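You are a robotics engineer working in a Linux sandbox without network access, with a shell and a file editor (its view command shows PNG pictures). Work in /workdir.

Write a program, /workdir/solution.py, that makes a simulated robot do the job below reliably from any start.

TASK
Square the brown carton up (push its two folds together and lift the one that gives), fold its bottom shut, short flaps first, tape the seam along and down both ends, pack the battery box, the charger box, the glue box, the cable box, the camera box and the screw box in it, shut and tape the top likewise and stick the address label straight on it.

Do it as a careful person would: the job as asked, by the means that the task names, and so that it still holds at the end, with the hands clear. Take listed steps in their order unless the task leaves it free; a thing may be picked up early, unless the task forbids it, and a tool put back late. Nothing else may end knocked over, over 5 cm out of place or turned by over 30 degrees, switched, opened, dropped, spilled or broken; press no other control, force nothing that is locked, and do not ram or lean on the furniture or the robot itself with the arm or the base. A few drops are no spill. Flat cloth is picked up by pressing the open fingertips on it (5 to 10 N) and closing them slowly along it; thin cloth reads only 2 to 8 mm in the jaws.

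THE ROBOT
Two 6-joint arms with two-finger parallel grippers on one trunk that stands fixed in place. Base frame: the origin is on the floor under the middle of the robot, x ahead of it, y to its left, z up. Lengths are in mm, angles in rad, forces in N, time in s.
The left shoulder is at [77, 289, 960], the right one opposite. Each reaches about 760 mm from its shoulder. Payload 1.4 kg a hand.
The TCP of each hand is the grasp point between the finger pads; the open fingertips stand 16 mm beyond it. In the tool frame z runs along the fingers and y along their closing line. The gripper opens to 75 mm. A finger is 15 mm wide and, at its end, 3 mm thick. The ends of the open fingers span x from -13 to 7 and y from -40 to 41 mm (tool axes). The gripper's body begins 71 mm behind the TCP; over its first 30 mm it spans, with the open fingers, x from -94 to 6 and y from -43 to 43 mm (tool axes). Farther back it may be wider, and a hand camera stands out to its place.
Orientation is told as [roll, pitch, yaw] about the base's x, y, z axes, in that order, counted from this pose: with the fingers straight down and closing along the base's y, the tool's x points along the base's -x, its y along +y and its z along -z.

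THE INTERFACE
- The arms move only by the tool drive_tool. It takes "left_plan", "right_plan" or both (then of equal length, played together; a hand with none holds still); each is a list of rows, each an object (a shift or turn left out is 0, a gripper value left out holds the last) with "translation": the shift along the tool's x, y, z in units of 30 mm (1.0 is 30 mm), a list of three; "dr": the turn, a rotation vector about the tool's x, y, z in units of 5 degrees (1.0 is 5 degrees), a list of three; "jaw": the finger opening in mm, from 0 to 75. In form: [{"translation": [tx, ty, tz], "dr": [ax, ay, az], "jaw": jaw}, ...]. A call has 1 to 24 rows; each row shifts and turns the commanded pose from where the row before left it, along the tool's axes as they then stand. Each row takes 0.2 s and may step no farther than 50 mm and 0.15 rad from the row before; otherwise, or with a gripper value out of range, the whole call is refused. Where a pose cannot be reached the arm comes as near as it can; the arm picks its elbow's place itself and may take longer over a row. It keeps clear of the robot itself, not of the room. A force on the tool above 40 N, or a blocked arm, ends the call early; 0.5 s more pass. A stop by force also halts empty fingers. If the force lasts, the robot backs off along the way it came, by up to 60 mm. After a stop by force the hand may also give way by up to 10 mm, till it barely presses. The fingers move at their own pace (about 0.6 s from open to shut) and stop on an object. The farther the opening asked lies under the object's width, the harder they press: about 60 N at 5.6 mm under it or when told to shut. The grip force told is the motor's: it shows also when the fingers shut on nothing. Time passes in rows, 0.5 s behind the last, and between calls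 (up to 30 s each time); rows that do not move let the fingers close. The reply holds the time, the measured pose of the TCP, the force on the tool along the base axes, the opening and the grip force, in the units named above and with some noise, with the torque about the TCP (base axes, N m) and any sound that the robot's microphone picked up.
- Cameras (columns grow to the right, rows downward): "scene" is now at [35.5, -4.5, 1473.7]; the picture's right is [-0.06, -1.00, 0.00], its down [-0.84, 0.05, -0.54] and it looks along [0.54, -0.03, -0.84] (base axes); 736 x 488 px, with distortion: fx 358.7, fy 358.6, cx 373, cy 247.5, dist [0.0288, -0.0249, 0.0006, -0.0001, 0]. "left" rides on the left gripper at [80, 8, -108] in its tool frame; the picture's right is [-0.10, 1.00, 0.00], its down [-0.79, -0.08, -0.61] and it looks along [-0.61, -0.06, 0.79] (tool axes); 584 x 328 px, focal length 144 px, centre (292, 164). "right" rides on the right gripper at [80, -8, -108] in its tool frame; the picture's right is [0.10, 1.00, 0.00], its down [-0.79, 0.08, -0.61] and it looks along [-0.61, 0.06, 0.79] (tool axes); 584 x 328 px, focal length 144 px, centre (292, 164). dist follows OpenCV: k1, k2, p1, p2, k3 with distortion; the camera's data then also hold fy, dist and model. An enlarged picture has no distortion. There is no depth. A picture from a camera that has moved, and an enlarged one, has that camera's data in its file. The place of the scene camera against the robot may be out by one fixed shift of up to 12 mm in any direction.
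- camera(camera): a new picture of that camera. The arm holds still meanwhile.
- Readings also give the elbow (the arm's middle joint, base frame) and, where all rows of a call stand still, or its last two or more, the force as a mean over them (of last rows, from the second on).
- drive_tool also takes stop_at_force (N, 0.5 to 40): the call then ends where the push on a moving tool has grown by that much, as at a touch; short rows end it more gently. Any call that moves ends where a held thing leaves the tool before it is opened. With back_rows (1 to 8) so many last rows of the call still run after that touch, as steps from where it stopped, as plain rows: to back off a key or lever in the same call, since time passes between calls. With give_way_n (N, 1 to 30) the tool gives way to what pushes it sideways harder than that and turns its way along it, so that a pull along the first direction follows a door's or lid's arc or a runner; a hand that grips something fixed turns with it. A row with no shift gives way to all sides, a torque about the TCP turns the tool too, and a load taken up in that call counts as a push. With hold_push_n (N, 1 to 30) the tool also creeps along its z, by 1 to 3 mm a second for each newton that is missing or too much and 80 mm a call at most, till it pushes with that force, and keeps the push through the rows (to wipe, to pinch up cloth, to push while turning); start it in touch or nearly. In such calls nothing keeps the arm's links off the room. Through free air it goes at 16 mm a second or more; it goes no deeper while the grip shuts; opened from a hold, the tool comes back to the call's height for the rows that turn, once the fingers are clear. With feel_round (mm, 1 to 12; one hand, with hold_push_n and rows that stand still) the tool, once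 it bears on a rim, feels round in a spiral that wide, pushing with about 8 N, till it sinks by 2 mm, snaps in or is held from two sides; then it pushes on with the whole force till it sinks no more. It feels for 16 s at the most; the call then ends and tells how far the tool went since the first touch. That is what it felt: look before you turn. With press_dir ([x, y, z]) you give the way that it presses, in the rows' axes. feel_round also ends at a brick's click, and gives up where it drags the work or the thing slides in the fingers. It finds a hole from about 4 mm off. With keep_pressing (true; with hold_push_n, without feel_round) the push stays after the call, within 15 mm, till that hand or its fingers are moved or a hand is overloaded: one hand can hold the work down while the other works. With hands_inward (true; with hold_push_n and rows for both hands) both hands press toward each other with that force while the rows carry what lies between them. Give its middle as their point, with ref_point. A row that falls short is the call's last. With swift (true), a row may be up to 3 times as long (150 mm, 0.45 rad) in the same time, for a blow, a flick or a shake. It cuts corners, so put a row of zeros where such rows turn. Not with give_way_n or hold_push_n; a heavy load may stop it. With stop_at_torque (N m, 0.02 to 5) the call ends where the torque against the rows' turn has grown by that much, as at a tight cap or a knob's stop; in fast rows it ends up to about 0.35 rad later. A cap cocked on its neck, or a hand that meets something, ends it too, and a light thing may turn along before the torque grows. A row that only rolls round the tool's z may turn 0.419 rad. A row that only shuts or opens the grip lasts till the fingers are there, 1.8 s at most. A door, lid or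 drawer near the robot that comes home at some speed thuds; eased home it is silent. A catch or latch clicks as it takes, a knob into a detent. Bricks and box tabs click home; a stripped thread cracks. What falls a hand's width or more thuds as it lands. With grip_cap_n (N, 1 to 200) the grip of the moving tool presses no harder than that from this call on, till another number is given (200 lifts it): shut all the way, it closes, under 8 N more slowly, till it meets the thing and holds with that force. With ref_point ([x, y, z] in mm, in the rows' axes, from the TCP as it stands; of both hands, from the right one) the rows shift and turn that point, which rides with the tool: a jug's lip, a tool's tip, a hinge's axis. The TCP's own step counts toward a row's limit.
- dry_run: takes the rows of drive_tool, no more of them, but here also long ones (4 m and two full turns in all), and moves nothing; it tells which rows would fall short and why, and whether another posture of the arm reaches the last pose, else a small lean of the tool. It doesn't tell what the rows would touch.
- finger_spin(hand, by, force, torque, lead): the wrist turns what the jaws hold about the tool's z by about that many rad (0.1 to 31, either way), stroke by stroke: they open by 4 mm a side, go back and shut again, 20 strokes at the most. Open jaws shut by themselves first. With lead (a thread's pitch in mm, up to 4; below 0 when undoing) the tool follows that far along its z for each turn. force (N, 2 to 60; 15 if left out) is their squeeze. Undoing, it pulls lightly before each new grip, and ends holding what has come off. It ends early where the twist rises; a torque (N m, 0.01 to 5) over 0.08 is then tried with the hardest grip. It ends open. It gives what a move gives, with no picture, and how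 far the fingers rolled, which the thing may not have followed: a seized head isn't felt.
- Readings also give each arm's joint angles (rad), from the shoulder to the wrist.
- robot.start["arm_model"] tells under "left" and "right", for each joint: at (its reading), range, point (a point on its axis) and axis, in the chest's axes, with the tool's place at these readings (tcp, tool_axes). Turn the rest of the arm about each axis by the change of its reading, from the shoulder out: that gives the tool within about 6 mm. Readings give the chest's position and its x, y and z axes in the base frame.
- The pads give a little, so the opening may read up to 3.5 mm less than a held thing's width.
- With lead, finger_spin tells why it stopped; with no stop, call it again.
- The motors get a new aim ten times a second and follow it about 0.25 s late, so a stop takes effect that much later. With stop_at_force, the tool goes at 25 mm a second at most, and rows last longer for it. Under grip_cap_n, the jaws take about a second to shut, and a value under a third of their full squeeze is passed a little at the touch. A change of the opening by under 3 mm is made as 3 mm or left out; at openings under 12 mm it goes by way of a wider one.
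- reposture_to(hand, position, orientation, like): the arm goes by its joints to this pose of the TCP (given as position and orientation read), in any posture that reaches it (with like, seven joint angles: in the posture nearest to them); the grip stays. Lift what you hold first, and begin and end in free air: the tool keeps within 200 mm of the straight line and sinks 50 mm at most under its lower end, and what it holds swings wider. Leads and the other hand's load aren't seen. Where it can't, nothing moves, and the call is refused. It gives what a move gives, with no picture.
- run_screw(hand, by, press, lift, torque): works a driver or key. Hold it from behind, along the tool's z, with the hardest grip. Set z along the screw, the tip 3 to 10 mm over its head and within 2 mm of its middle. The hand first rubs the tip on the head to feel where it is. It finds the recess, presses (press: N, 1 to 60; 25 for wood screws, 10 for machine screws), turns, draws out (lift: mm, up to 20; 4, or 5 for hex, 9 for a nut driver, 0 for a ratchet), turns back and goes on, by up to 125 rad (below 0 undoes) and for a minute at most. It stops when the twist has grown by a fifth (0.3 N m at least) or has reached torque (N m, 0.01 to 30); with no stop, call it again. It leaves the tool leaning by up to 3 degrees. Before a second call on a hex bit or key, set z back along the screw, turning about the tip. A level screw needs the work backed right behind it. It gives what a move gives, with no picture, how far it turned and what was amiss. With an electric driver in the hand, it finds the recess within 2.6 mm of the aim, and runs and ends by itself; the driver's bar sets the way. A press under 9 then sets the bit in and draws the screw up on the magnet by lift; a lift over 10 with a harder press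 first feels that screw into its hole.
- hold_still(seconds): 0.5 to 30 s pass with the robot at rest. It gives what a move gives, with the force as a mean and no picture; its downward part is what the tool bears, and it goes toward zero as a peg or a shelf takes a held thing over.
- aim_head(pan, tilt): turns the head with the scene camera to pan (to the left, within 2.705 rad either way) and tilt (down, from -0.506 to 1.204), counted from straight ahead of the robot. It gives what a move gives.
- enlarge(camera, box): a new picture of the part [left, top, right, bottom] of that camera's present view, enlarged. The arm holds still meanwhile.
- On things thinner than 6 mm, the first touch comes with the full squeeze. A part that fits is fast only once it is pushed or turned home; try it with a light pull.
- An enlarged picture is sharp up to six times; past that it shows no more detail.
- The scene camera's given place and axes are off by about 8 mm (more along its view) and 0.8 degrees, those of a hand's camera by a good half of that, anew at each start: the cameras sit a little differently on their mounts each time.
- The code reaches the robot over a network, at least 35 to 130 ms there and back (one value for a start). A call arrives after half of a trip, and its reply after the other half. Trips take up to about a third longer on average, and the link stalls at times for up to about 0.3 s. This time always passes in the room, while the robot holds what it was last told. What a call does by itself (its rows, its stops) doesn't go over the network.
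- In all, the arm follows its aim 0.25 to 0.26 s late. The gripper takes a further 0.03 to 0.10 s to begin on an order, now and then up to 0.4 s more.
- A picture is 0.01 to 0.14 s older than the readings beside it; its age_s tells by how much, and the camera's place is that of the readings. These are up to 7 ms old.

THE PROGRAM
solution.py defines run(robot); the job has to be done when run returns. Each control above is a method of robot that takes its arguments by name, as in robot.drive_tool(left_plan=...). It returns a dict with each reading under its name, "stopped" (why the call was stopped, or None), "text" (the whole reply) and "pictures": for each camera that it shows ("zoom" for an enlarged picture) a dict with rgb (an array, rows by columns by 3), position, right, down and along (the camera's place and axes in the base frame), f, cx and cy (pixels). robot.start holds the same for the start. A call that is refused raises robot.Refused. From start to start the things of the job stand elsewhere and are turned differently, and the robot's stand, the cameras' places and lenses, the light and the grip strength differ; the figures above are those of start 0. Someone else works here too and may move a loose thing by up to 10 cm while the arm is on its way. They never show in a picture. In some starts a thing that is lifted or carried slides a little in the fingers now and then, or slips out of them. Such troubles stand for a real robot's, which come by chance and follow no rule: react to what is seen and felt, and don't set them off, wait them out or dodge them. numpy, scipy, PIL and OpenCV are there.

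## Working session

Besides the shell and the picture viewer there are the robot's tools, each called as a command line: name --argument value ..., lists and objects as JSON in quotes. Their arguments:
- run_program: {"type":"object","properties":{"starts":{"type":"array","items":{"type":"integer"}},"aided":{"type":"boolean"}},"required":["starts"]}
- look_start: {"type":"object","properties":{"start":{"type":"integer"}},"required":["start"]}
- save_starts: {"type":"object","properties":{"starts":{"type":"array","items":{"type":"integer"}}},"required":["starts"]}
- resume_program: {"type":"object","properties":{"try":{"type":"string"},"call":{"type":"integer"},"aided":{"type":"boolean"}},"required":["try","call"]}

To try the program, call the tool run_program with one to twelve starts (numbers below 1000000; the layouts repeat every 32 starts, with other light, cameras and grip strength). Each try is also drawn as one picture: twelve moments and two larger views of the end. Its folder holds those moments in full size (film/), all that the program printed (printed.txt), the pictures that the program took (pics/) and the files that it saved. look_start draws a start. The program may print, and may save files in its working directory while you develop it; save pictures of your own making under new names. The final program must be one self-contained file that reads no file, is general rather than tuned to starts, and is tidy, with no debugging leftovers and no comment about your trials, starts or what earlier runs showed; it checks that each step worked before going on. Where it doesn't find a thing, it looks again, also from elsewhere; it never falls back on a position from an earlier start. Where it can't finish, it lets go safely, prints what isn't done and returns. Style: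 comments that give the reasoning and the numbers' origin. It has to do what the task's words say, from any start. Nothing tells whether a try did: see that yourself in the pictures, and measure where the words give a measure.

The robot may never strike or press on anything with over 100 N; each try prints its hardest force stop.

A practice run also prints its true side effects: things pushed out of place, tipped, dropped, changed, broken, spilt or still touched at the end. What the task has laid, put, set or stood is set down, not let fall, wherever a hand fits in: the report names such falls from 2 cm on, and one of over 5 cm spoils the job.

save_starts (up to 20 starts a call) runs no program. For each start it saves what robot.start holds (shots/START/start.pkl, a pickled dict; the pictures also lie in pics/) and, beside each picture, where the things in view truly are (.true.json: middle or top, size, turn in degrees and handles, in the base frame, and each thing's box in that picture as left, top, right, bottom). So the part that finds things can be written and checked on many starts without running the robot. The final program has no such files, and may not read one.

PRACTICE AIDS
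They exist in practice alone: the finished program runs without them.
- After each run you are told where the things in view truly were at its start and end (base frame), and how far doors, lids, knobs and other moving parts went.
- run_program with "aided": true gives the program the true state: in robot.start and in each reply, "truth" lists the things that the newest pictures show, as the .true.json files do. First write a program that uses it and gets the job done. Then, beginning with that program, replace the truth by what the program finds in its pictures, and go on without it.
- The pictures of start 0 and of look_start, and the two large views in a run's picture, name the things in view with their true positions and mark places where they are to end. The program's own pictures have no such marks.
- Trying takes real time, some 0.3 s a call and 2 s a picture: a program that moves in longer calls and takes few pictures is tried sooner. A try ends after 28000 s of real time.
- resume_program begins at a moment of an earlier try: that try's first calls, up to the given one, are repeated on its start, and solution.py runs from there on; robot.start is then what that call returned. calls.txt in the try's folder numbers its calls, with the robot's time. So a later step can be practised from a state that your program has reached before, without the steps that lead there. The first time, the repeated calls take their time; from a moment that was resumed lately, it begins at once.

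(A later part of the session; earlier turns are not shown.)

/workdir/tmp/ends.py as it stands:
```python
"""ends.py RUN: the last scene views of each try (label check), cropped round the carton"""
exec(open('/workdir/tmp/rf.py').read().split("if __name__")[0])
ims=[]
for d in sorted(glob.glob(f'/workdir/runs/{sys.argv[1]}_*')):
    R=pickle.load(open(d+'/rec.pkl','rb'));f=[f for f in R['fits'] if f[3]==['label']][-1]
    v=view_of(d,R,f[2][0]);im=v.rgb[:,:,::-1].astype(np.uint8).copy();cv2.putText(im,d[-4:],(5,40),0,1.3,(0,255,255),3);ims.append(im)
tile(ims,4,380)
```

run_program --starts '[1106,1107,1108,1109,1110,1111,1112,1113,1114,1115,1116,1117]'

```text
start 1106: the program ran to its end; ended at 1662 s after 915 calls; force stops 0; side effects: none; picture: runs/136_start1106/film.png
truly, at the start (base frame, mm): brown carton middle [364.0, -332.0, 742.0], turned -91.0 degrees; battery box middle [304.0, -118.0, 749.0], turned 38.0 degrees; brown carton inside top [320.0, -331.0, 828.0], turned -91.0 degrees; charger box middle [377.0, 21.0, 757.0], turned 16.0 degrees; glue box middle [275.0, 40.0, 753.0], turned 54.0 degrees; cable box middle [442.0, -74.0, 752.0], turned -14.0 degrees; camera box middle [328.0, 143.0, 751.0], turned 112.0 degrees; screw box middle [482.0, 42.0, 750.0], turned -46.0 degrees; address label middle [581.0, 20.0, 815.0], turned -90.0 degrees; brown carton left bottom flap middle [275.0, -295.0, 749.0], turned to 0.0 degrees (shut 90.0, open 0.0); brown carton front bottom flap middle [271.0, -330.0, 742.0], turned to 0.0 degrees (shut 90.0, open 0.0); brown carton left wall middle [365.0, -297.0, 749.0], turned to 2.0 degrees (shut 90.0, open 0.0); brown carton left top flap middle [455.0, -299.0, 749.0], turned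 to 0.0 degrees (shut 90.0, open 0.0); brown carton front top flap middle [458.0, -335.0, 742.0], turned to 0.0 degrees (shut 90.0, open 0.0); brown carton back bottom flap middle [267.0, -500.0, 752.0], turned to 0.0 degrees (shut 90.0, open 0.0); brown carton back wall middle [360.0, -502.0, 752.0], turned to 178.0 degrees (shut 90.0, open 0.0)
truly, at the end (base frame, mm): brown carton middle [491.0, -102.0, 792.0], turned -45.0 degrees; brown carton inside top [430.0, -164.0, 748.0], turned -45.0 degrees; address label middle [402.0, -198.0, 845.0], turned -134.0 degrees; red tape gun middle [436.0, -670.0, 769.0], turned -4.0 degrees; brown carton back wall middle [366.0, -223.0, 792.0], turned to 88.6 degrees (shut 90.0, open 0.0)
truly, parts that move: brown carton left bottom flap turns from 90 (shut) to 0 (open) degrees: 0 at the start, -1 to 159.8 on the way, 89.7 at the end; brown carton front bottom flap turns from 90 (shut) to 0 (open) degrees: 0 at the start, -0.1 to 90.4 on the way, 90 at the end; brown carton left wall turns from 90 (shut) to 0 (open) degrees: 2 at the start, 2 to 93 on the way, 91.4 at the end; brown carton left top flap turns from 90 (shut) to 0 (open) degrees: 0 at the start, 0 to 149.5 on the way, 89.9 at the end; brown carton front top flap turns from 90 (shut) to 0 (open) degrees: 0 at the start, -0.1 to 90.3 on the way, 90.2 at the end; brown carton back bottom flap turns from 90 (shut) to 0 (open) degrees: 0 at the start, 0 to 90.5 on the way, 90 at the end; brown carton back wall turns from 90 (shut) to 0 (open) degrees: 178 at the start, 45 to 178 on the way, 88.6 at the end; brown carton back top flap turns from 90 (shut) to 0 (open) degrees: 0 at the start, -0.9 to 90.3 on the way, 90.1 at the end
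square the carton up: the left hand cannot reach [ 327. -303.  798.]
The parcel is packed, taped and labelled.

start 1107: the program ran to its end; ended at 1204 s after 684 calls; force stops 0; side effects: none; picture: runs/136_start1107/film.png
truly, at the start (base frame, mm): battery box middle [333.0, 139.0, 749.0], turned -29.0 degrees; brown carton inside top [439.0, -35.0, 828.0], turned -75.0 degrees; charger box middle [343.0, 254.0, 757.0], turned -23.0 degrees; glue box middle [514.0, 265.0, 753.0], turned 80.0 degrees; cable box middle [320.0, 376.0, 752.0], turned -53.0 degrees; camera box middle [673.0, 101.0, 751.0], turned -119.0 degrees; screw box middle [440.0, 265.0, 750.0], turned 91.0 degrees; address label middle [633.0, 225.0, 815.0], turned -80.0 degrees; brown carton left bottom flap middle [386.0, -13.0, 749.0], turned to 0.0 degrees (shut 90.0, open 0.0); brown carton front bottom flap middle [391.0, -48.0, 742.0], turned to 0.0 degrees (shut 90.0, open 0.0); brown carton back bottom flap middle [436.0, -211.0, 752.0], turned to 0.0 degrees (shut 90.0, open 0.0); brown carton left wall middle [473.0, 11.0, 749.0], turned to 2.0 degrees (shut 90.0, open 0.0); brown carton back wall middle [526.0, -187.0, 752.0], turned to 178.0 degrees (shut 90.0, open 0.0); brown carton left top flap middle [560.0, 34.0, 749.0], turned to 0.0 degrees (shut 90.0, open 0.0); brown carton back top flap middle [617.0, -162.0, 752.0], turned to 0.0 degrees (shut 90.0, open 0.0); label feeder middle [659.0, 230.0, 777.0], turned -80.0 degrees
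truly, at the end (base frame, mm): brown carton middle [489.0, -33.0, 792.0], turned -47.0 degrees; address label middle [396.0, -121.0, 845.0], turned -137.0 degrees
truly, parts that move: brown carton left bottom flap turns from 90 (shut) to 0 (open) degrees: 0 at the start, 0 to 163 on the way, 89.7 at the end; brown carton front bottom flap turns from 90 (shut) to 0 (open) degrees: 0 at the start, -0.1 to 90.5 on the way, 90 at the end; brown carton back bottom flap turns from 90 (shut) to 0 (open) degrees: 0 at the start, 0 to 90.7 on the way, 90 at the end; brown carton left wall turns from 90 (shut) to 0 (open) degrees: 2 at the start, 2 to 93 on the way, 90.7 at the end; brown carton back wall turns from 90 (shut) to 0 (open) degrees: 178 at the start, 45 to 178 on the way, 89.3 at the end; brown carton left top flap turns from 90 (shut) to 0 (open) degrees: 0 at the start, 0 to 156.5 on the way, 92.5 at the end; brown carton back top flap turns from 90 (shut) to 0 (open) degrees: 0 at the start, -0.1 to 90.5 on the way, 90.3 at the end; brown carton front top flap turns from 90 (shut) to 0 (open) degrees: 0 at the start, -1.5 to 90.4 on the way, 90.3 at the end
The parcel is packed, taped and labelled.

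start 1108: the program ran to its end; ended at 1596 s after 849 calls; force stops 0; side effects: none; picture: runs/136_start1108/film.png
truly, at the start (base frame, mm): brown carton middle [395.0, -302.0, 742.0], turned -9.0 degrees; battery box middle [323.0, -38.0, 749.0], turned -24.0 degrees; brown carton inside top [389.0, -346.0, 828.0], turned -9.0 degrees; charger box middle [346.0, 79.0, 757.0], turned -108.0 degrees; glue box middle [499.0, 49.0, 753.0], turned -120.0 degrees; cable box middle [452.0, -96.0, 752.0], turned 103.0 degrees; camera box middle [543.0, -86.0, 751.0], turned -55.0 degrees; screw box middle [578.0, 164.0, 750.0], turned -51.0 degrees; address label middle [633.0, -51.0, 815.0], turned -83.0 degrees; brown carton left bottom flap middle [347.0, -385.0, 749.0], turned to 0.0 degrees (shut 90.0, open 0.0); brown carton front bottom flap middle [381.0, -395.0, 742.0], turned to 0.0 degrees (shut 90.0, open 0.0); brown carton left wall middle [361.0, -297.0, 749.0], turned to 2.0 degrees (shut 90.0, open 0.0); brown carton left top flap middle [375.0, -208.0, 749.0], turned to 0.0 degrees (shut 90.0, open 0.0); brown carton front top flap middle [410.0, -209.0, 742.0], turned to 0.0 degrees (shut 90.0, open 0.0); brown carton back bottom flap middle [549.0, -421.0, 752.0], turned to 0.0 degrees (shut 90.0, open 0.0); brown carton back wall middle [563.0, -328.0, 752.0], turned to 178.0 degrees (shut 90.0, open 0.0)
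truly, at the end (base frame, mm): brown carton middle [449.0, -158.0, 792.0], turned -44.0 degrees; address label middle [361.0, -253.0, 845.0], turned -134.0 degrees; brown carton back wall middle [325.0, -280.0, 792.0], turned to 88.5 degrees (shut 90.0, open 0.0); brown carton back top flap middle [355.0, -249.0, 843.0], turned to 90.1 degrees (shut 90.0, open 0.0); brown carton right top flap middle [445.0, -272.0, 838.0], turned to 91.7 degrees (shut 90.0, open 0.0); brown carton back bottom flap middle [355.0, -249.0, 742.0], turned to 90.0 degrees (shut 90.0, open 0.0); brown carton left top flap middle [329.0, -165.0, 839.0], turned to 90.3 degrees (shut 90.0, open 0.0); brown carton right wall middle [475.0, -303.0, 792.0], turned to 91.5 degrees (shut 90.0, open 0.0)
truly, parts that move: brown carton left bottom flap turns from 90 (shut) to 0 (open) degrees: 0 at the start, -1.3 to 155.9 on the way, 89.7 at the end; brown carton front bottom flap turns from 90 (shut) to 0 (open) degrees: 0 at the start, -0.1 to 90.4 on the way, 90 at the end; brown carton left wall turns from 90 (shut) to 0 (open) degrees: 2 at the start, 2 to 93.4 on the way, 91.5 at the end; brown carton left top flap turns from 90 (shut) to 0 (open) degrees: 0 at the start, 0 to 152.5 on the way, 90.3 at the end; brown carton front top flap turns from 90 (shut) to 0 (open) degrees: 0 at the start, -1.5 to 90.3 on the way, 90.3 at the end; brown carton back bottom flap turns from 90 (shut) to 0 (open) degrees: 0 at the start, 0 to 90.4 on the way, 90 at the end; brown carton back wall turns from 90 (shut) to 0 (open) degrees: 178 at the start, 45 to 178 on the way, 88.5 at the end; brown carton back top flap turns from 90 (shut) to 0 (open) degrees: 0 at the start, -0.2 to 90.3 on the way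, 90.1 at the end
The parcel is packed, taped and labelled.

start 1109: the program ran to its end; ended at 1339 s after 751 calls; force stops 0; side effects: none; picture: runs/136_start1109/film.png
truly, at the start (base frame, mm): brown carton middle [437.0, -212.0, 742.0], turned -85.0 degrees; battery box middle [446.0, 323.0, 749.0], turned 21.0 degrees; brown carton inside top [393.0, -216.0, 828.0], turned -85.0 degrees; charger box middle [381.0, 109.0, 757.0], turned 30.0 degrees; glue box middle [269.0, 248.0, 753.0], turned -77.0 degrees; cable box middle [470.0, 202.0, 752.0], turned 80.0 degrees; camera box middle [277.0, -26.0, 751.0], turned 117.0 degrees; screw box middle [425.0, 12.0, 750.0], turned -100.0 degrees; address label middle [578.0, 50.0, 815.0], turned -88.0 degrees; brown carton left bottom flap middle [345.0, -185.0, 749.0], turned to 0.0 degrees (shut 90.0, open 0.0); brown carton front bottom flap middle [344.0, -220.0, 742.0], turned to 0.0 degrees (shut 90.0, open 0.0); brown carton left wall middle [435.0, -177.0, 749.0], turned to 2.0 degrees (shut 90.0, open 0.0); brown carton back bottom flap middle [358.0, -389.0, 752.0], turned to 0.0 degrees (shut 90.0, open 0.0); brown carton left top flap middle [524.0, -170.0, 749.0], turned to 0.0 degrees (shut 90.0, open 0.0); brown carton front top flap middle [531.0, -205.0, 742.0], turned to 0.0 degrees (shut 90.0, open 0.0); brown carton back wall middle [451.0, -382.0, 752.0], turned to 178.0 degrees (shut 90.0, open 0.0)
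truly, at the end (base frame, mm): brown carton middle [489.0, -102.0, 792.0], turned -44.0 degrees; brown carton inside top [428.0, -164.0, 748.0], turned -44.0 degrees; address label middle [403.0, -198.0, 845.0], turned -133.0 degrees; red tape gun middle [386.0, -572.0, 769.0], turned -5.0 degrees; brown carton back wall middle [364.0, -222.0, 792.0], turned to 88.0 degrees (shut 90.0, open 0.0)
truly, parts that move: brown carton left bottom flap turns from 90 (shut) to 0 (open) degrees: 0 at the start, -2 to 159.2 on the way, 89.7 at the end; brown carton front bottom flap turns from 90 (shut) to 0 (open) degrees: 0 at the start, -2 to 90.4 on the way, 90 at the end; brown carton left wall turns from 90 (shut) to 0 (open) degrees: 2 at the start, 2 to 93.2 on the way, 92 at the end; brown carton back bottom flap turns from 90 (shut) to 0 (open) degrees: 0 at the start, -2.2 to 90.4 on the way, 90 at the end; brown carton left top flap turns from 90 (shut) to 0 (open) degrees: 0 at the start, 0 to 153.5 on the way, 90.6 at the end; brown carton front top flap turns from 90 (shut) to 0 (open) degrees: 0 at the start, -0.6 to 90.3 on the way, 90.2 at the end; brown carton back wall turns from 90 (shut) to 0 (open) degrees: 178 at the start, 45 to 178 on the way, 88 at the end; brown carton back top flap turns from 90 (shut) to 0 (open) degrees: 0 at the start, 0 to 90.3 on the way, 90.1 at the end
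The parcel is packed, taped and labelled.

start 1110: the program ran to its end; ended at 1313 s after 768 calls; force stops 0; side effects: none; picture: runs/136_start1110/film.png
truly, at the start (base frame, mm): battery box middle [335.0, 135.0, 749.0], turned 2.0 degrees; brown carton inside top [362.0, -52.0, 828.0], turned -84.0 degrees; charger box middle [294.0, 380.0, 757.0], turned -99.0 degrees; glue box middle [314.0, 270.0, 753.0], turned 29.0 degrees; cable box middle [465.0, 135.0, 752.0], turned -2.0 degrees; camera box middle [558.0, 332.0, 751.0], turned -69.0 degrees; screw box middle [432.0, 246.0, 750.0], turned -150.0 degrees; address label middle [615.0, 200.0, 815.0], turned -90.0 degrees; brown carton left bottom flap middle [313.0, -22.0, 749.0], turned to 0.0 degrees (shut 90.0, open 0.0); brown carton front bottom flap middle [313.0, -58.0, 742.0], turned to 0.0 degrees (shut 90.0, open 0.0); brown carton left wall middle [402.0, -12.0, 749.0], turned to 2.0 degrees (shut 90.0, open 0.0); brown carton back bottom flap middle [331.0, -226.0, 752.0], turned to 0.0 degrees (shut 90.0, open 0.0); brown carton left top flap middle [491.0, -2.0, 749.0], turned to 0.0 degrees (shut 90.0, open 0.0); brown carton front top flap middle [499.0, -37.0, 742.0], turned to 0.0 degrees (shut 90.0, open 0.0); brown carton back wall middle [425.0, -216.0, 752.0], turned to 178.0 degrees (shut 90.0, open 0.0); brown carton back top flap middle [518.0, -206.0, 752.0], turned to 0.0 degrees (shut 90.0, open 0.0)
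truly, at the end (base frame, mm): brown carton middle [503.0, -30.0, 792.0], turned -42.0 degrees; address label middle [414.0, -130.0, 845.0], turned -132.0 degrees; red tape gun middle [443.0, -515.0, 769.0], turned -7.0 degrees
truly, parts that move: brown carton left bottom flap turns from 90 (shut) to 0 (open) degrees: 0 at the start, 0 to 161.1 on the way, 89.7 at the end; brown carton front bottom flap turns from 90 (shut) to 0 (open) degrees: 0 at the start, -0.1 to 90.4 on the way, 90 at the end; brown carton left wall turns from 90 (shut) to 0 (open) degrees: 2 at the start, 2 to 92.8 on the way, 91.5 at the end; brown carton back bottom flap turns from 90 (shut) to 0 (open) degrees: 0 at the start, 0 to 90.5 on the way, 90 at the end; brown carton left top flap turns from 90 (shut) to 0 (open) degrees: 0 at the start, 0 to 155.9 on the way, 92.1 at the end; brown carton front top flap turns from 90 (shut) to 0 (open) degrees: 0 at the start, -0.1 to 90.3 on the way, 90.3 at the end; brown carton back wall turns from 90 (shut) to 0 (open) degrees: 178 at the start, 45 to 178 on the way, 88.5 at the end; brown carton back top flap turns from 90 (shut) to 0 (open) degrees: 0 at the start, -0.2 to 90.4 on the way, 90.2 at the end
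pack the battery box: the fingers did not close on the battery
The parcel is packed, taped and labelled.

start 1111: the program ran to its end; ended at 1342 s after 773 calls; force stops 0; side effects: none; picture: runs/136_start1111/film.png
truly, at the start (base frame, mm): brown carton middle [422.0, -252.0, 742.0], turned -61.0 degrees; battery box middle [477.0, 87.0, 749.0], turned 77.0 degrees; brown carton inside top [384.0, -274.0, 828.0], turned -61.0 degrees; charger box middle [329.0, 282.0, 757.0], turned -101.0 degrees; glue box middle [539.0, 205.0, 753.0], turned 178.0 degrees; cable box middle [480.0, -25.0, 752.0], turned -8.0 degrees; camera box middle [389.0, 77.0, 751.0], turned 179.0 degrees; screw box middle [311.0, 93.0, 750.0], turned -116.0 degrees; address label middle [646.0, 76.0, 815.0], turned -87.0 degrees; brown carton left bottom flap middle [327.0, -266.0, 749.0], turned to 0.0 degrees (shut 90.0, open 0.0); brown carton front bottom flap middle [341.0, -298.0, 742.0], turned to 0.0 degrees (shut 90.0, open 0.0); brown carton left wall middle [405.0, -221.0, 749.0], turned to 2.0 degrees (shut 90.0, open 0.0); brown carton left top flap middle [484.0, -177.0, 749.0], turned to 0.0 degrees (shut 90.0, open 0.0); brown carton front top flap middle [504.0, -206.0, 742.0], turned to 0.0 degrees (shut 90.0, open 0.0); brown carton back bottom flap middle [424.0, -446.0, 752.0], turned to 0.0 degrees (shut 90.0, open 0.0); brown carton back wall middle [506.0, -400.0, 752.0], turned to 178.0 degrees (shut 90.0, open 0.0)
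truly, at the end (base frame, mm): brown carton middle [492.0, -54.0, 792.0], turned -47.0 degrees; address label middle [396.0, -148.0, 845.0], turned -137.0 degrees
truly, parts that move: brown carton left bottom flap turns from 90 (shut) to 0 (open) degrees: 0 at the start, -1 to 157.2 on the way, 89.7 at the end; brown carton front bottom flap turns from 90 (shut) to 0 (open) degrees: 0 at the start, -1.6 to 90.6 on the way, 90 at the end; brown carton left wall turns from 90 (shut) to 0 (open) degrees: 2 at the start, 2 to 93.5 on the way, 89.9 at the end; brown carton left top flap turns from 90 (shut) to 0 (open) degrees: 0 at the start, 0 to 156.2 on the way, 92.2 at the end; brown carton front top flap turns from 90 (shut) to 0 (open) degrees: 0 at the start, -1.5 to 90.4 on the way, 90.4 at the end; brown carton back bottom flap turns from 90 (shut) to 0 (open) degrees: 0 at the start, -1.6 to 90.6 on the way, 90 at the end; brown carton back wall turns from 90 (shut) to 0 (open) degrees: 178 at the start, 45 to 178 on the way, 90.1 at the end; brown carton back top flap turns from 90 (shut) to 0 (open) degrees: 0 at the start, -0.2 to 90.4 on the way, 90.3 at the end
The parcel is packed, taped and labelled.

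start 1112: the program ran to its end; ended at 1619 s after 926 calls; force stops 0; side effects: none; picture: runs/136_start1112/film.png
truly, at the start (base frame, mm): brown carton middle [460.0, -189.0, 742.0], turned -74.0 degrees; battery box middle [487.0, 22.0, 749.0], turned 153.0 degrees; brown carton inside top [417.0, -201.0, 828.0], turned -74.0 degrees; charger box middle [323.0, 5.0, 757.0], turned 103.0 degrees; glue box middle [449.0, 125.0, 753.0], turned 155.0 degrees; cable box middle [571.0, 145.0, 752.0], turned 16.0 degrees; camera box middle [327.0, 138.0, 751.0], turned 152.0 degrees; screw box middle [316.0, 231.0, 750.0], turned 23.0 degrees; address label middle [626.0, 26.0, 815.0], turned -119.0 degrees; brown carton left bottom flap middle [364.0, -180.0, 749.0], turned to 0.0 degrees (shut 90.0, open 0.0); brown carton front bottom flap middle [370.0, -215.0, 742.0], turned to 0.1 degrees (shut 90.0, open 0.0); brown carton left wall middle [451.0, -155.0, 749.0], turned to 2.0 degrees (shut 90.0, open 0.0); brown carton left top flap middle [537.0, -130.0, 749.0], turned to 0.0 degrees (shut 90.0, open 0.0); brown carton front top flap middle [551.0, -163.0, 742.0], turned to 0.0 degrees (shut 90.0, open 0.0); brown carton back bottom flap middle [417.0, -378.0, 752.0], turned to 0.0 degrees (shut 90.0, open 0.0); brown carton back wall middle [507.0, -352.0, 752.0], turned to 178.0 degrees (shut 90.0, open 0.0)
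truly, at the end (base frame, mm): brown carton middle [487.0, -38.0, 792.0], turned -47.0 degrees; address label middle [395.0, -128.0, 845.0], turned -136.0 degrees; red tape gun middle [468.0, -571.0, 769.0], turned 4.0 degrees
truly, parts that move: brown carton left bottom flap turns from 90 (shut) to 0 (open) degrees: 0 at the start, -0.7 to 158 on the way, 89.7 at the end; brown carton front bottom flap turns from 90 (shut) to 0 (open) degrees: 0.1 at the start, -2.3 to 90.4 on the way, 90 at the end; brown carton left wall turns from 90 (shut) to 0 (open) degrees: 2 at the start, 2 to 93.8 on the way, 87.8 at the end; brown carton left top flap turns from 90 (shut) to 0 (open) degrees: 0 at the start, -0.2 to 158.6 on the way, 93.9 at the end; brown carton front top flap turns from 90 (shut) to 0 (open) degrees: 0 at the start, -1.4 to 90.4 on the way, 90.2 at the end; brown carton back bottom flap turns from 90 (shut) to 0 (open) degrees: 0 at the start, -2 to 90.4 on the way, 90 at the end; brown carton back wall turns from 90 (shut) to 0 (open) degrees: 178 at the start, 45 to 178 on the way, 92.2 at the end; brown carton back top flap turns from 90 (shut) to 0 (open) degrees: -0.1 at the start, -3 to 90.3 on the way, 90.1 at the end
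square the carton up: the right fold did not give
pack the charger box: the fingers did not close on the charger
tape the top: a move was cut short (stopped in row 20 (right hand): the held thing left the tool; the commanded pose is now the measured one)
the gun has slipped out
The parcel is packed, taped and labelled.

start 1113: the program ran to its end; ended at 1468 s after 863 calls; force stops 0; side effects: none; picture: runs/136_start1113/film.png
truly, at the start (base frame, mm): brown carton middle [490.0, -105.0, 742.0], turned -90.0 degrees; battery box middle [387.0, 116.0, 749.0], turned -144.0 degrees; brown carton inside top [445.0, -105.0, 828.0], turned -90.0 degrees; charger box middle [601.0, 267.0, 757.0], turned 140.0 degrees; glue box middle [444.0, 211.0, 753.0], turned -178.0 degrees; cable box middle [515.0, 85.0, 752.0], turned -2.0 degrees; camera box middle [432.0, 336.0, 751.0], turned -15.0 degrees; screw box middle [550.0, 158.0, 750.0], turned -67.0 degrees; address label middle [665.0, 150.0, 815.0], turned -90.0 degrees; brown carton left bottom flap middle [400.0, -70.0, 749.0], turned to 0.0 degrees (shut 90.0, open 0.0); brown carton front bottom flap middle [396.0, -105.0, 742.0], turned to 0.0 degrees (shut 90.0, open 0.0); brown carton left wall middle [490.0, -70.0, 749.0], turned to 2.0 degrees (shut 90.0, open 0.0); brown carton back bottom flap middle [396.0, -275.0, 752.0], turned to 0.0 degrees (shut 90.0, open 0.0); brown carton back wall middle [490.0, -275.0, 752.0], turned to 178.0 degrees (shut 90.0, open 0.0); brown carton left top flap middle [580.0, -70.0, 749.0], turned to 0.0 degrees (shut 90.0, open 0.0); brown carton back top flap middle [584.0, -275.0, 752.0], turned to 0.0 degrees (shut 90.0, open 0.0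)
truly, at the end (base frame, mm): brown carton middle [520.0, -16.0, 792.0], turned -43.0 degrees; address label middle [436.0, -115.0, 845.0], turned -133.0 degrees; red tape gun middle [495.0, -581.0, 769.0], turned 6.0 degrees
truly, parts that move: brown carton left bottom flap turns from 90 (shut) to 0 (open) degrees: 0 at the start, 0 to 154.2 on the way, 89.7 at the end; brown carton front bottom flap turns from 90 (shut) to 0 (open) degrees: 0 at the start, -0.1 to 90.4 on the way, 90 at the end; brown carton left wall turns from 90 (shut) to 0 (open) degrees: 2 at the start, 2 to 93.9 on the way, 87.8 at the end; brown carton back bottom flap turns from 90 (shut) to 0 (open) degrees: 0 at the start, 0 to 90.4 on the way, 90 at the end; brown carton back wall turns from 90 (shut) to 0 (open) degrees: 178 at the start, 45 to 178 on the way, 92.2 at the end; brown carton left top flap turns from 90 (shut) to 0 (open) degrees: 0 at the start, 0 to 160.6 on the way, 95.2 at the end; brown carton back top flap turns from 90 (shut) to 0 (open) degrees: 0 at the start, 0 to 91 on the way, 90.1 at the end; brown carton front top flap turns from 90 (shut) to 0 (open) degrees: 0 at the start, -1.5 to 91.2 on the way, 90.2 at the end
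stand it upright: the carton is not in sight as it should be
stand it upright: the carton is not in sight as it should be
stand it upright: the carton is not in sight as it should be
pack the screw box: a move was cut short (row 1 (row 1: the arm can't take that pose from this posture; short by 0.0 mm and 0.07 rad))
fold the top flaps: a flap does not give
fold the top flaps: a flap does not give
fold the top flaps: a flap does not give
The parcel is packed, taped and labelled.

start 1114: the program ran to its end; ended at 1432 s after 780 calls; force stops 1, the hardest at 40 N; side effects: none; picture: runs/136_start1114/film.png
truly, at the start (base frame, mm): brown carton middle [390.0, -155.0, 742.0], turned -90.0 degrees; battery box middle [256.0, 39.0, 749.0], turned 30.0 degrees; brown carton inside top [345.0, -155.0, 828.0], turned -90.0 degrees; charger box middle [313.0, 295.0, 757.0], turned 63.0 degrees; glue box middle [221.0, 191.0, 753.0], turned -89.0 degrees; cable box middle [287.0, 148.0, 752.0], turned 101.0 degrees; camera box middle [505.0, 207.0, 751.0], turned 126.0 degrees; screw box middle [414.0, 137.0, 750.0], turned -177.0 degrees; address label middle [565.0, 100.0, 815.0], turned -90.0 degrees; brown carton left wall middle [390.0, -120.0, 749.0], turned to 2.0 degrees (shut 90.0, open 0.0); brown carton left bottom flap middle [300.0, -120.0, 749.0], turned to 0.0 degrees (shut 90.0, open 0.0); brown carton front bottom flap middle [296.0, -155.0, 742.0], turned to 0.0 degrees (shut 90.0, open 0.0); brown carton left top flap middle [480.0, -120.0, 749.0], turned to 0.0 degrees (shut 90.0, open 0.0); brown carton front top flap middle [484.0, -155.0, 742.0], turned to 0.0 degrees (shut 90.0, open 0.0); brown carton back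 wall middle [390.0, -325.0, 752.0], turned to 178.0 degrees (shut 90.0, open 0.0); brown carton back bottom flap middle [296.0, -325.0, 752.0], turned to 0.0 degrees (shut 90.0, open 0.0)
truly, at the end (base frame, mm): brown carton middle [477.0, -60.0, 792.0], turned -49.0 degrees; address label middle [382.0, -149.0, 845.0], turned -138.0 degrees; red tape gun middle [395.0, -619.0, 769.0], turned -6.0 degrees
truly, parts that move: brown carton left wall turns from 90 (shut) to 0 (open) degrees: 2 at the start, 2 to 93.5 on the way, 91.2 at the end; brown carton left bottom flap turns from 90 (shut) to 0 (open) degrees: 0 at the start, 0 to 157.2 on the way, 89.7 at the end; brown carton front bottom flap turns from 90 (shut) to 0 (open) degrees: 0 at the start, -0.1 to 90.4 on the way, 90 at the end; brown carton left top flap turns from 90 (shut) to 0 (open) degrees: 0 at the start, 0 to 150.1 on the way, 90 at the end; brown carton front top flap turns from 90 (shut) to 0 (open) degrees: 0 at the start, -0.1 to 90.3 on the way, 90.2 at the end; brown carton back wall turns from 90 (shut) to 0 (open) degrees: 178 at the start, 45 to 178 on the way, 88.8 at the end; brown carton back bottom flap turns from 90 (shut) to 0 (open) degrees: 0 at the start, 0 to 90.5 on the way, 90 at the end; brown carton back top flap turns from 90 (shut) to 0 (open) degrees: 0 at the start, 0 to 90.3 on the way, 90.1 at the end
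square the carton up: a move was cut short (stopped in row 3 (left hand): the force on the tool passed its limit at 40 N (the readings are from after the stop); the commanded pose is now the measured one)
The parcel is packed, taped and labelled.

start 1115: the program ran to its end; ended at 1333 s after 742 calls; force stops 0; side effects: none; picture: runs/136_start1115/film.png
truly, at the start (base frame, mm): brown carton middle [404.0, -111.0, 742.0], turned -77.0 degrees; battery box middle [307.0, 142.0, 749.0], turned 89.0 degrees; brown carton inside top [360.0, -121.0, 828.0], turned -77.0 degrees; charger box middle [429.0, 88.0, 757.0], turned -25.0 degrees; glue box middle [388.0, 211.0, 753.0], turned 76.0 degrees; cable box middle [511.0, 286.0, 752.0], turned 159.0 degrees; camera box middle [324.0, 370.0, 751.0], turned 158.0 degrees; screw box middle [587.0, -37.0, 750.0], turned 19.0 degrees; address label middle [565.0, 150.0, 815.0], turned -90.0 degrees; brown carton left bottom flap middle [308.0, -97.0, 749.0], turned to 0.0 degrees (shut 90.0, open 0.0); brown carton front bottom flap middle [312.0, -132.0, 742.0], turned to 0.0 degrees (shut 90.0, open 0.0); brown carton left wall middle [396.0, -77.0, 749.0], turned to 2.0 degrees (shut 90.0, open 0.0); brown carton left top flap middle [483.0, -57.0, 749.0], turned to 0.0 degrees (shut 90.0, open 0.0); brown carton back bottom flap middle [351.0, -298.0, 752.0], turned to 0.0 degrees (shut 90.0, open 0.0); brown carton front top flap middle [495.0, -90.0, 742.0], turned to 0.0 degrees (shut 90.0, open 0.0); brown carton back wall middle [442.0, -277.0, 752.0], turned to 178.0 degrees (shut 90.0, open 0.0)
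truly, at the end (base frame, mm): brown carton middle [482.0, -29.0, 792.0], turned -47.0 degrees; address label middle [388.0, -122.0, 845.0], turned -137.0 degrees; red tape gun middle [439.0, -615.0, 769.0], turned -5.0 degrees
truly, parts that move: brown carton left bottom flap turns from 90 (shut) to 0 (open) degrees: 0 at the start, 0 to 158.7 on the way, 89.7 at the end; brown carton front bottom flap turns from 90 (shut) to 0 (open) degrees: 0 at the start, -0.1 to 90.6 on the way, 90 at the end; brown carton left wall turns from 90 (shut) to 0 (open) degrees: 2 at the start, 2 to 93.5 on the way, 90.3 at the end; brown carton left top flap turns from 90 (shut) to 0 (open) degrees: 0 at the start, 0 to 152.6 on the way, 90.3 at the end; brown carton back bottom flap turns from 90 (shut) to 0 (open) degrees: 0 at the start, 0 to 90.6 on the way, 90 at the end; brown carton front top flap turns from 90 (shut) to 0 (open) degrees: 0 at the start, -1.4 to 90.3 on the way, 90.2 at the end; brown carton back wall turns from 90 (shut) to 0 (open) degrees: 178 at the start, 45 to 178 on the way, 89.7 at the end; brown carton back top flap turns from 90 (shut) to 0 (open) degrees: 0 at the start, 0 to 90.3 on the way, 90.1 at the end
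The parcel is packed, taped and labelled.

start 1116: the program ran to its end; ended at 1332 s after 763 calls; force stops 0; side effects: none; picture: runs/136_start1116/film.png
truly, at the start (base frame, mm): battery box middle [359.0, 137.0, 749.0], turned -175.0 degrees; brown carton inside top [395.0, -105.0, 828.0], turned -90.0 degrees; charger box middle [634.0, 0.0, 757.0], turned -127.0 degrees; glue box middle [317.0, 244.0, 753.0], turned 180.0 degrees; cable box middle [511.0, 201.0, 752.0], turned 155.0 degrees; camera box middle [464.0, 308.0, 751.0], turned 115.0 degrees; screw box middle [334.0, 314.0, 750.0], turned -146.0 degrees; address label middle [615.0, 150.0, 815.0], turned -90.0 degrees; brown carton left bottom flap middle [350.0, -70.0, 749.0], turned to 0.0 degrees (shut 90.0, open 0.0); brown carton front bottom flap middle [346.0, -105.0, 742.0], turned to 0.0 degrees (shut 90.0, open 0.0); brown carton left wall middle [440.0, -70.0, 749.0], turned to 2.0 degrees (shut 90.0, open 0.0); brown carton back bottom flap middle [346.0, -275.0, 752.0], turned to 0.0 degrees (shut 90.0, open 0.0); brown carton left top flap middle [530.0, -70.0, 749.0], turned to 0.0 degrees (shut 90.0, open 0.0); brown carton back wall middle [440.0, -275.0, 752.0], turned to 178.0 degrees (shut 90.0, open 0.0); brown carton back top flap middle [534.0, -275.0, 752.0], turned to 0.0 degrees (shut 90.0, open 0.0); label feeder middle [641.0, 150.0, 777.0], turned -90.0 degrees
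truly, at the end (base frame, mm): brown carton middle [502.0, -26.0, 792.0], turned -43.0 degrees; address label middle [415.0, -125.0, 845.0], turned -133.0 degrees; red tape gun middle [452.0, -594.0, 769.0], turned 20.0 degrees
truly, parts that move: brown carton left bottom flap turns from 90 (shut) to 0 (open) degrees: 0 at the start, 0 to 161.4 on the way, 89.7 at the end; brown carton front bottom flap turns from 90 (shut) to 0 (open) degrees: 0 at the start, -1.5 to 90.4 on the way, 90 at the end; brown carton left wall turns from 90 (shut) to 0 (open) degrees: 2 at the start, 2 to 93 on the way, 91.6 at the end; brown carton back bottom flap turns from 90 (shut) to 0 (open) degrees: 0 at the start, -1.5 to 90.5 on the way, 90 at the end; brown carton left top flap turns from 90 (shut) to 0 (open) degrees: 0 at the start, -1.4 to 153.4 on the way, 90.6 at the end; brown carton back wall turns from 90 (shut) to 0 (open) degrees: 178 at the start, 45 to 178 on the way, 88.4 at the end; brown carton back top flap turns from 90 (shut) to 0 (open) degrees: 0 at the start, 0 to 90.3 on the way, 90.2 at the end; brown carton front top flap turns from 90 (shut) to 0 (open) degrees: 0 at the start, -1.5 to 90.4 on the way, 90.3 at the end
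The parcel is packed, taped and labelled.

start 1117: the program ran to its end; ended at 1439 s after 783 calls; force stops 0; side effects: none; picture: runs/136_start1117/film.png
truly, at the start (base frame, mm): battery box middle [277.0, 181.0, 749.0], turned 154.0 degrees; brown carton inside top [405.0, -115.0, 828.0], turned -126.0 degrees; charger box middle [266.0, 331.0, 757.0], turned 54.0 degrees; glue box middle [481.0, 118.0, 753.0], turned -2.0 degrees; cable box middle [423.0, 299.0, 752.0], turned -15.0 degrees; camera box middle [430.0, 206.0, 751.0], turned -176.0 degrees; screw box middle [323.0, 86.0, 750.0], turned -94.0 degrees; address label middle [596.0, 82.0, 815.0], turned -84.0 degrees; brown carton front bottom flap middle [366.0, -86.0, 742.0], turned to 0.0 degrees (shut 90.0, open 0.0); brown carton left bottom flap middle [389.0, -60.0, 749.0], turned to 0.0 degrees (shut 90.0, open 0.0); brown carton back bottom flap middle [266.0, -224.0, 752.0], turned to 0.0 degrees (shut 90.0, open 0.0); brown carton right bottom flap middle [248.0, -255.0, 745.0], turned to -0.0 degrees (shut 90.0, open 0.0); brown carton left wall middle [462.0, -113.0, 749.0], turned to 2.0 degrees (shut 90.0, open 0.0); brown carton back wall middle [342.0, -279.0, 752.0], turned to 178.0 degrees (shut 90.0, open 0.0); brown carton left top flap middle [535.0, -166.0, 749.0], turned to 0.0 degrees (shut 90.0, open 0.0); brown carton front top flap middle [518.0, -197.0, 742.0], turned to 0.0 degrees (shut 90.0, open 0.0)
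truly, at the end (base frame, mm): brown carton middle [501.0, -58.0, 792.0], turned -47.0 degrees; address label middle [406.0, -149.0, 845.0], turned -134.0 degrees; red tape gun middle [476.0, -613.0, 769.0], turned 4.0 degrees
truly, parts that move: brown carton front bottom flap turns from 90 (shut) to 0 (open) degrees: 0 at the start, -0.1 to 90.4 on the way, 90 at the end; brown carton left bottom flap turns from 90 (shut) to 0 (open) degrees: 0 at the start, -0.2 to 159.6 on the way, 89.7 at the end; brown carton back bottom flap turns from 90 (shut) to 0 (open) degrees: 0 at the start, 0 to 90.4 on the way, 90 at the end; brown carton right bottom flap turns from 90 (shut) to 0 (open) degrees: -0 at the start, -0 to 154 on the way, 89.7 at the end; brown carton left wall turns from 90 (shut) to 0 (open) degrees: 2 at the start, 2 to 93 on the way, 88.1 at the end; brown carton back wall turns from 90 (shut) to 0 (open) degrees: 178 at the start, 45 to 178 on the way, 91.9 at the end; brown carton left top flap turns from 90 (shut) to 0 (open) degrees: 0 at the start, -1.5 to 160.9 on the way, 94.9 at the end; brown carton front top flap turns from 90 (shut) to 0 (open) degrees: 0 at the start, -1.5 to 90.4 on the way, 90.3 at the end
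square the carton up: the right fold did not give
The parcel is packed, taped and labelled.
```

```bash
cd /workdir; python3 -W ignore tmp/ends.py 136; cat tmp/labstat.py | head -40
```

```text
import glob,re,numpy as np
rows=[]
for d in sorted(glob.glob('/workdir/runs/1[0123]*')):
    try: L=open(d+'/log.txt').read().split('\n')
    except: continue
    for i,l in enumerate(L):
        if '> take_label' in l:
            seg=[]
            for x in L[i+1:]:
                if '> take_label' in x or '=====' in x: break
                seg.append(x)
            fits=[k for k,x in enumerate(seg) if 'FIT label' in x]
            g=[k for k,x in enumerate(seg) if re.search(r' m1 l:.* w0 $',x) and len(fits)>1 and k>fits[1]]
            if not g: continue
            st=np.array(re.findall(r'\[([^\]]*)\]',seg[fits[1]])[2].split(),float); s0=np.array(re.findall(r'\[([^\]]*)\]',seg[fits[0]])[2].split(),float)
            p=np.array(re.findall(r'l:\[([^\]]*)\]',seg[g[0]])[0].split(),float); a=np.radians(st[2]); dd=p[:2]-st[:2]
            depth=57+dd@[np.cos(a),np.sin(a)]; ok=not any('stayed' in x for x in seg)
            rows.append((ok,round(depth),round(p[2]-st[3]),round(st[3]-815),round((st[:2]-s0[:2])@[np.cos(a),np.sin(a)]),d.split('/')[-1]))
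print('fail',[r[1:] for r in rows if not r[0]])
ok=np.array([r[1:5] for r in rows if r[0]]); print(len(ok),'depth',np.percentile(ok[:,0],[0,10,50,90,100]),'dz',np.percentile(ok[:,1],[0,10,50,90,100]),'h',np.percentile(ok[:,2],[0,10,50,90,100]),'shift',np.percentile(ok[:,3],[0,10,50,90,100]))
print(sorted(map(tuple,ok.tolist()))[:12])
```

View /workdir/tmp/t.png

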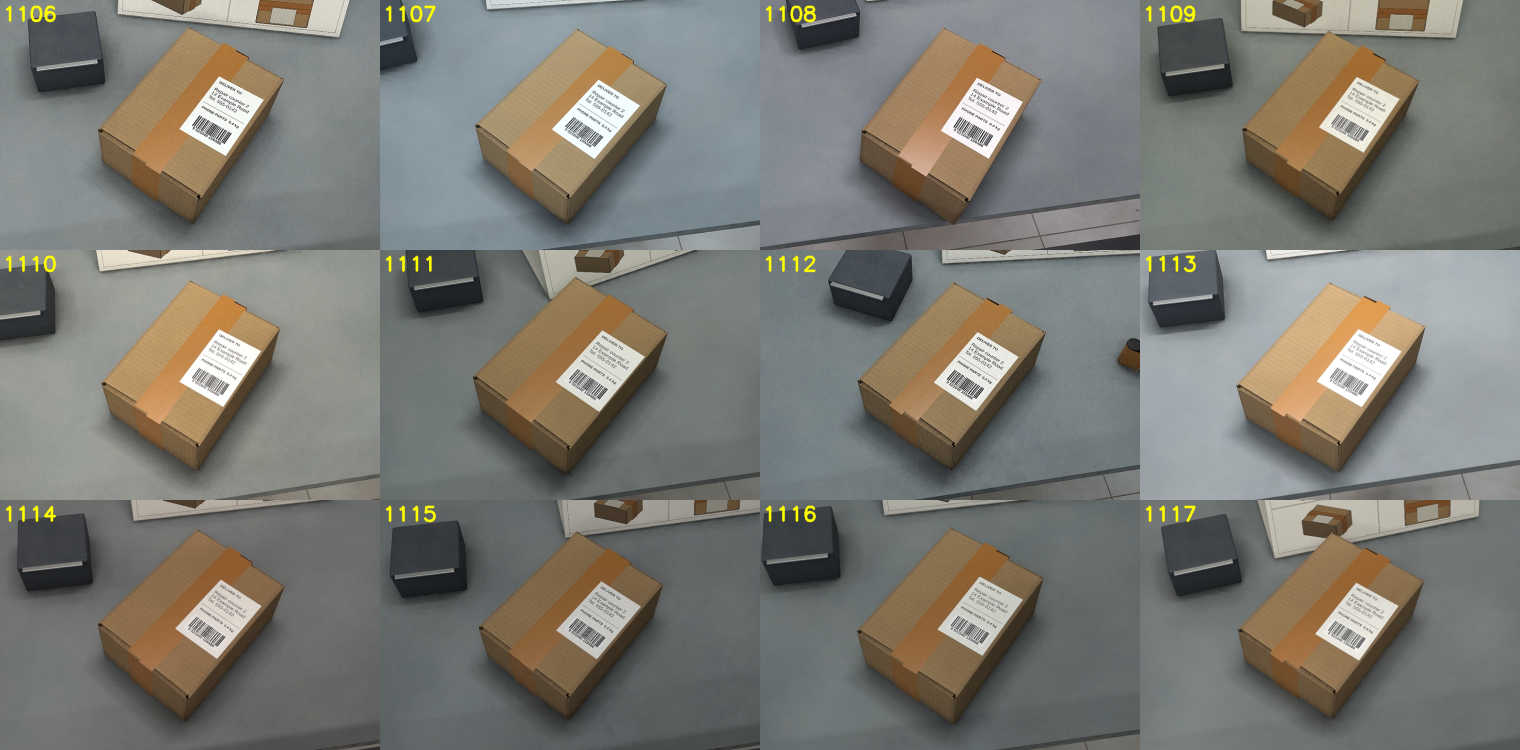

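```bash
cd /workdir && grep -n 'EXC\|=====\|FIT carton' runs/136_start1113/log.txt | sed -n '/stand it upright/,/pack the battery/p' | cut -c1-210; echo; grep -n 'EXC\|=====\|FIT carton\|> ' runs/136_start1113/log.txt | sed -n '/fold the top/,/tape the top/p' | cut -c1-190
```

```text
488:[348  620] ===== stand it upright
489:[349  620] FIT carton 0.85 [349] [450.5 -79.7  47.8  88.8  90.   90.   90.   90.    0.    0.    0.    0.    1. ] | true 
490:[351  621] FIT carton 0.90 [351] [450.4 -80.   48.   88.8  90.   90.   90.   90.    0.    0.    0.    0.    1. ] | true 
491:[351  621] FIT carton 0.89 [351] [450.6 -80.1  47.9  88.9  90.   90.   90.   90.    0.    0.    0.    0.    1. ] | true 
492:[351  621] FIT carton 0.89 [351] [450.5 -80.1  47.9  88.8  90.   90.   90.   90.    0.    0.    0.    0.    1. ] | true 
493:[351  621] FIT carton 0.90 [351] [450.7 -80.3  48.1  88.9  90.   90.   90.   90.    0.    0.    0.    0.    1. ] | true 
494:[352  621] FIT carton 0.84 [352] [450.4 -79.6  47.8  88.8  90.   90.   90.   90.    0.    0.    0.    0.    1. ] | true 
506:[357  632]  FIT carton 0.77 [356, 357] [448.5 -77.   48.9  87.4  90.   90.   90.   90.    0.    0.    0.    0.    1. ] | true 
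516:[367  652] FIT carton 0.66 [367] [401.  -47.9  -1.1  88.1  90.   90.   90.   90.    0.    0.    0.    0.    1. ] | true 
517:[369  653] FIT carton 0.86 [369] [401.2 -48.   -0.9  88.   90.   90.   90.   90.    0.    0.    0.    0.    1. ] | true 
518:[369  653] FIT carton 0.87 [369] [401.2 -48.1  -0.9  88.1  90.   90.   90.   90.    0.    0.    0.    0.    1. ] | true 
519:[370  653] FIT carton 0.65 [370] [401.1 -47.8  -1.1  88.1  90.   90.   90.   90.    0.    0.    0.    0.    1. ] | true 
525:[375  658] FIT carton 0.68 [375] [401.2 -47.8  -1.   88.1  90.   90.   90.   90.    0.    0.    0.    0.    1. ] | true 
526:[377  659] FIT carton 0.86 [377] [401.2 -48.   -0.9  88.   90.   90.   90.   90.    0.    0.    0.    0.    1. ] | true 
527:[377  659] FIT carton 0.86 [377] [401.2 -48.   -0.9  88.   90.   90.   90.   90.    0.    0.    0.    0.    1. ] | true 
528:[377  659] FIT carton 0.85 [377] [401.1 -47.9  -0.7  89.   90.   90.   90.   90.    0.    0.    0.    0.    1. ] | true 
529:[378  659] FIT carton 0.65 [378] [401.1 -47.9  -1.1  88.1  90.   90.   90.   90.    0.    0.    0.    0.    1. ] | true 
536:[384  666] FIT carton 0.66 [384] [401.2 -47.9  -1.   88.2  90.   90.   90.   90.    0.    0.    0.    0.    1. ] | true 
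537:[386  667] FIT carton 0.87 [386] [401.1 -47.9  -0.9  88.   90.   90.   90.   90.    0.    0.    0.    0.    1. ] | true 
538:[386  667] FIT carton 0.87 [386] [401.2 -48.   -0.9  88.1  90.   90.   90.   90.    0.    0.    0.    0.    1. ] | true 
539:[387  667] FIT carton 0.65 [387] [401.  -47.9  -1.2  88.2  90.   90.   90.   90.    0.    0.    0.    0.    1. ] | true 
545:[392  672] FIT carton 0.66 [392] [401.2 -47.8  -1.1  88.1  90.   90.   90.   90.    0.    0.    0.    0.    1. ] | true 
546:[394  673] FIT carton 0.86 [394] [401.1 -47.9  -0.9  87.9  90.   90.   90.   90.    0.    0.    0.    0.    1. ] | true 
547:[394  673] FIT carton 0.87 [394] [401.2 -48.   -0.9  88.   90.   90.   90.   90.    0.    0.    0.    0.    1. ] | true 
548:[395  673] FIT carton 0.65 [395] [401.  -47.9  -1.1  88.1  90.   90.   90.   90.    0.    0.    0.    0.    1. ] | true 
560:[400  683]  FIT carton 0.87 [399, 400] [399.  -46.4  -1.   86.9  90.   90.   90.   90.    0.    0.    0.    0.    1. ] | true 
571:[411  703] FIT carton 0.86 [411] [394.6 -49.2   0.9  87.1  90.   90.   90.   90.    0.    0.    0.    0.    2. ] | true 
572:[411  703] FIT carton 0.26 [411] [378.5 -42.9   5.2  86.2  90.   90.   90.   90.    0.    0.    0.    0.    1. ] | true 
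573:[411  703] FIT carton 0.10 [411] [390.  -48.5   0.1  89.1  90.   90.   90.   90.    0.    0.    0.    0.    3. ] | true 
585:[416  713]  FIT carton 0.77 [415, 416] [392.3 -48.6   0.2  86.8  90.   90.   90.   90.    0.    0.    0.    0.    2. ] | true 
595:[426  733] FIT carton 0.96 [426] [396.7 -47.7  -2.1  87.6  90.   90.   90.   90.    0.4   0.   -0.7  -1.7   3. ] | true 
596:[426  733] ===== pack the battery box

771:[574  969] ===== fold the top flaps
774:[577  976] FIT carton 0.95 [577] [394.9 -47.7  -2.   87.6  90.   90.   90.   90.   -0.4   0.   -0.7  -3.7   3. ] | true 
775:[577  976] > fold_short_flaps
778:[580  986]  FIT carton 0.88 [580] [394.9 -47.7  -2.1  87.6  90.   90.   90.   90.   -0.4   0.   -0.7  -3.7   3. ] | true 
791:[592 1002]  EXC fold_short_flaps Failed('a flap does not give')
792:[592 1002] > back_off
798:[598 1017] FIT carton 0.68 [598] [395.1 -48.2  -2.   87.8  90.   90.   90.   90.    3.8   0.8   3.8  -3.6   3. ] | true 
799:[600 1018] FIT carton 0.99 [600] [394.5 -48.2  -2.   88.   90.   90.   90.   90.    6.7   1.4  13.9  -3.3   3. ] | true 
800:[601 1018] FIT carton 0.94 [601] [395.  -47.6  -2.2  87.7  90.   90.   90.   90.    6.7   0.1  14.1  -3.4   3. ] | true 
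801:[601 1018] > fold_short_flaps
804:[604 1029]  FIT carton 0.88 [604] [395.2 -47.7  -2.3  87.7  90.   90.   90.   90.    6.7   0.1  14.1  -3.4   3. ] | true 
823:[622 1051]  EXC fold_short_flaps Failed('a flap does not give')
824:[622 1051] > back_off
830:[628 1066] FIT carton 0.93 [628] [395.2 -47.8  -2.2  87.7  90.   90.   90.   90.    6.7   0.   14.1  -3.5   3. ] | true 
831:[628 1066] > fold_short_flaps
834:[631 1077]  FIT carton 0.87 [631] [395.3 -47.9  -2.3  87.7  90.   90.   90.   90.    6.7   0.   14.1  -3.5   3. ] | true 
850:[646 1096]  EXC fold_short_flaps Failed('a flap does not give')
851:[646 1096] > back_off
857:[652 1111] FIT carton 0.93 [652] [395.2 -48.4  -2.1  87.8  90.   90.   90.   90.    6.6   0.1  14.2  -3.5   3. ] | true 
858:[652 1111] > fold_short_flaps
861:[655 1121]  FIT carton 0.89 [655] [395.2 -48.3  -2.2  87.8  90.   90.   90.   90.    6.6   0.1  14.2  -3.5   3. ] | true 
881:[676 1158]  FIT carton 0.87 [676] [395.1 -48.8  -2.   87.8  90.   90.   90.   90.   88.    0.3  86.9  -3.5   3. ] | true 
882:[676 1158] > crease_long_flaps
886:[680 1170]  FIT carton 0.96 [680] [395.3 -49.4  -1.9  87.8  90.   90.   90.   90.   90.    0.3  90.   -3.5   3. ] | true 
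906:[701 1209]  FIT carton 0.89 [701] [398.2 -49.2  -4.5  87.8  90.   90.   90.   90.   90.   47.8  90.   50.6   3. ] | true 
907:[701 1209]  FIT carton 0.89 [701] [398.2 -49.2  -4.5  87.8  90.   90.   90.   90.   90.   47.8  90.   50.6   3. ] | true 
908:[701 1209]  FIT carton 0.67 [701] [397.7 -48.8  -4.6  87.6  90.   90.   90.   90.   90.   49.1  90.   30.5   3. ] | true 
909:[701 1209]  FIT carton 0.59 [701] [397.7 -48.8  -4.6  87.6  90.   90.   90.   90.   90.   49.1  90.    0.    3. ] | true 
910:[701 1209]  FIT carton 0.81 [701] [398.3 -49.3  -4.5  87.9  90.   90.   90.   90.   90.   40.6  90.   50.5   3. ] | true 
911:[701 1209]  FIT carton 0.62 [701] [397.6 -49.   -4.7  87.7  90.   90.   90.   90.   90.   39.2  90.   30.9   3. ] | true 
912:[701 1209]  FIT carton 0.54 [701] [397.6 -49.   -4.8  87.7  90.   90.   90.   90.   90.   39.1  90.    0.    3. ] | true 
913:[701 1209]  FIT carton 0.76 [701] [398.2 -49.2  -4.6  87.8  90.   90.   90.   90.   90.    7.7  90.   50.5   3. ] | true 
914:[701 1209]  FIT carton 0.57 [701] [397.4 -49.1  -4.5  87.8  90.   90.   90.   90.   90.    6.8  90.   30.6   3. ] | true 
915:[701 1209]  FIT carton 0.47 [701] [397.7 -48.9  -4.7  87.6  90.   90.   90.   90.   90.    6.5  90.    0.    3. ] | true 
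916:[701 1209] ===== tape the top
```

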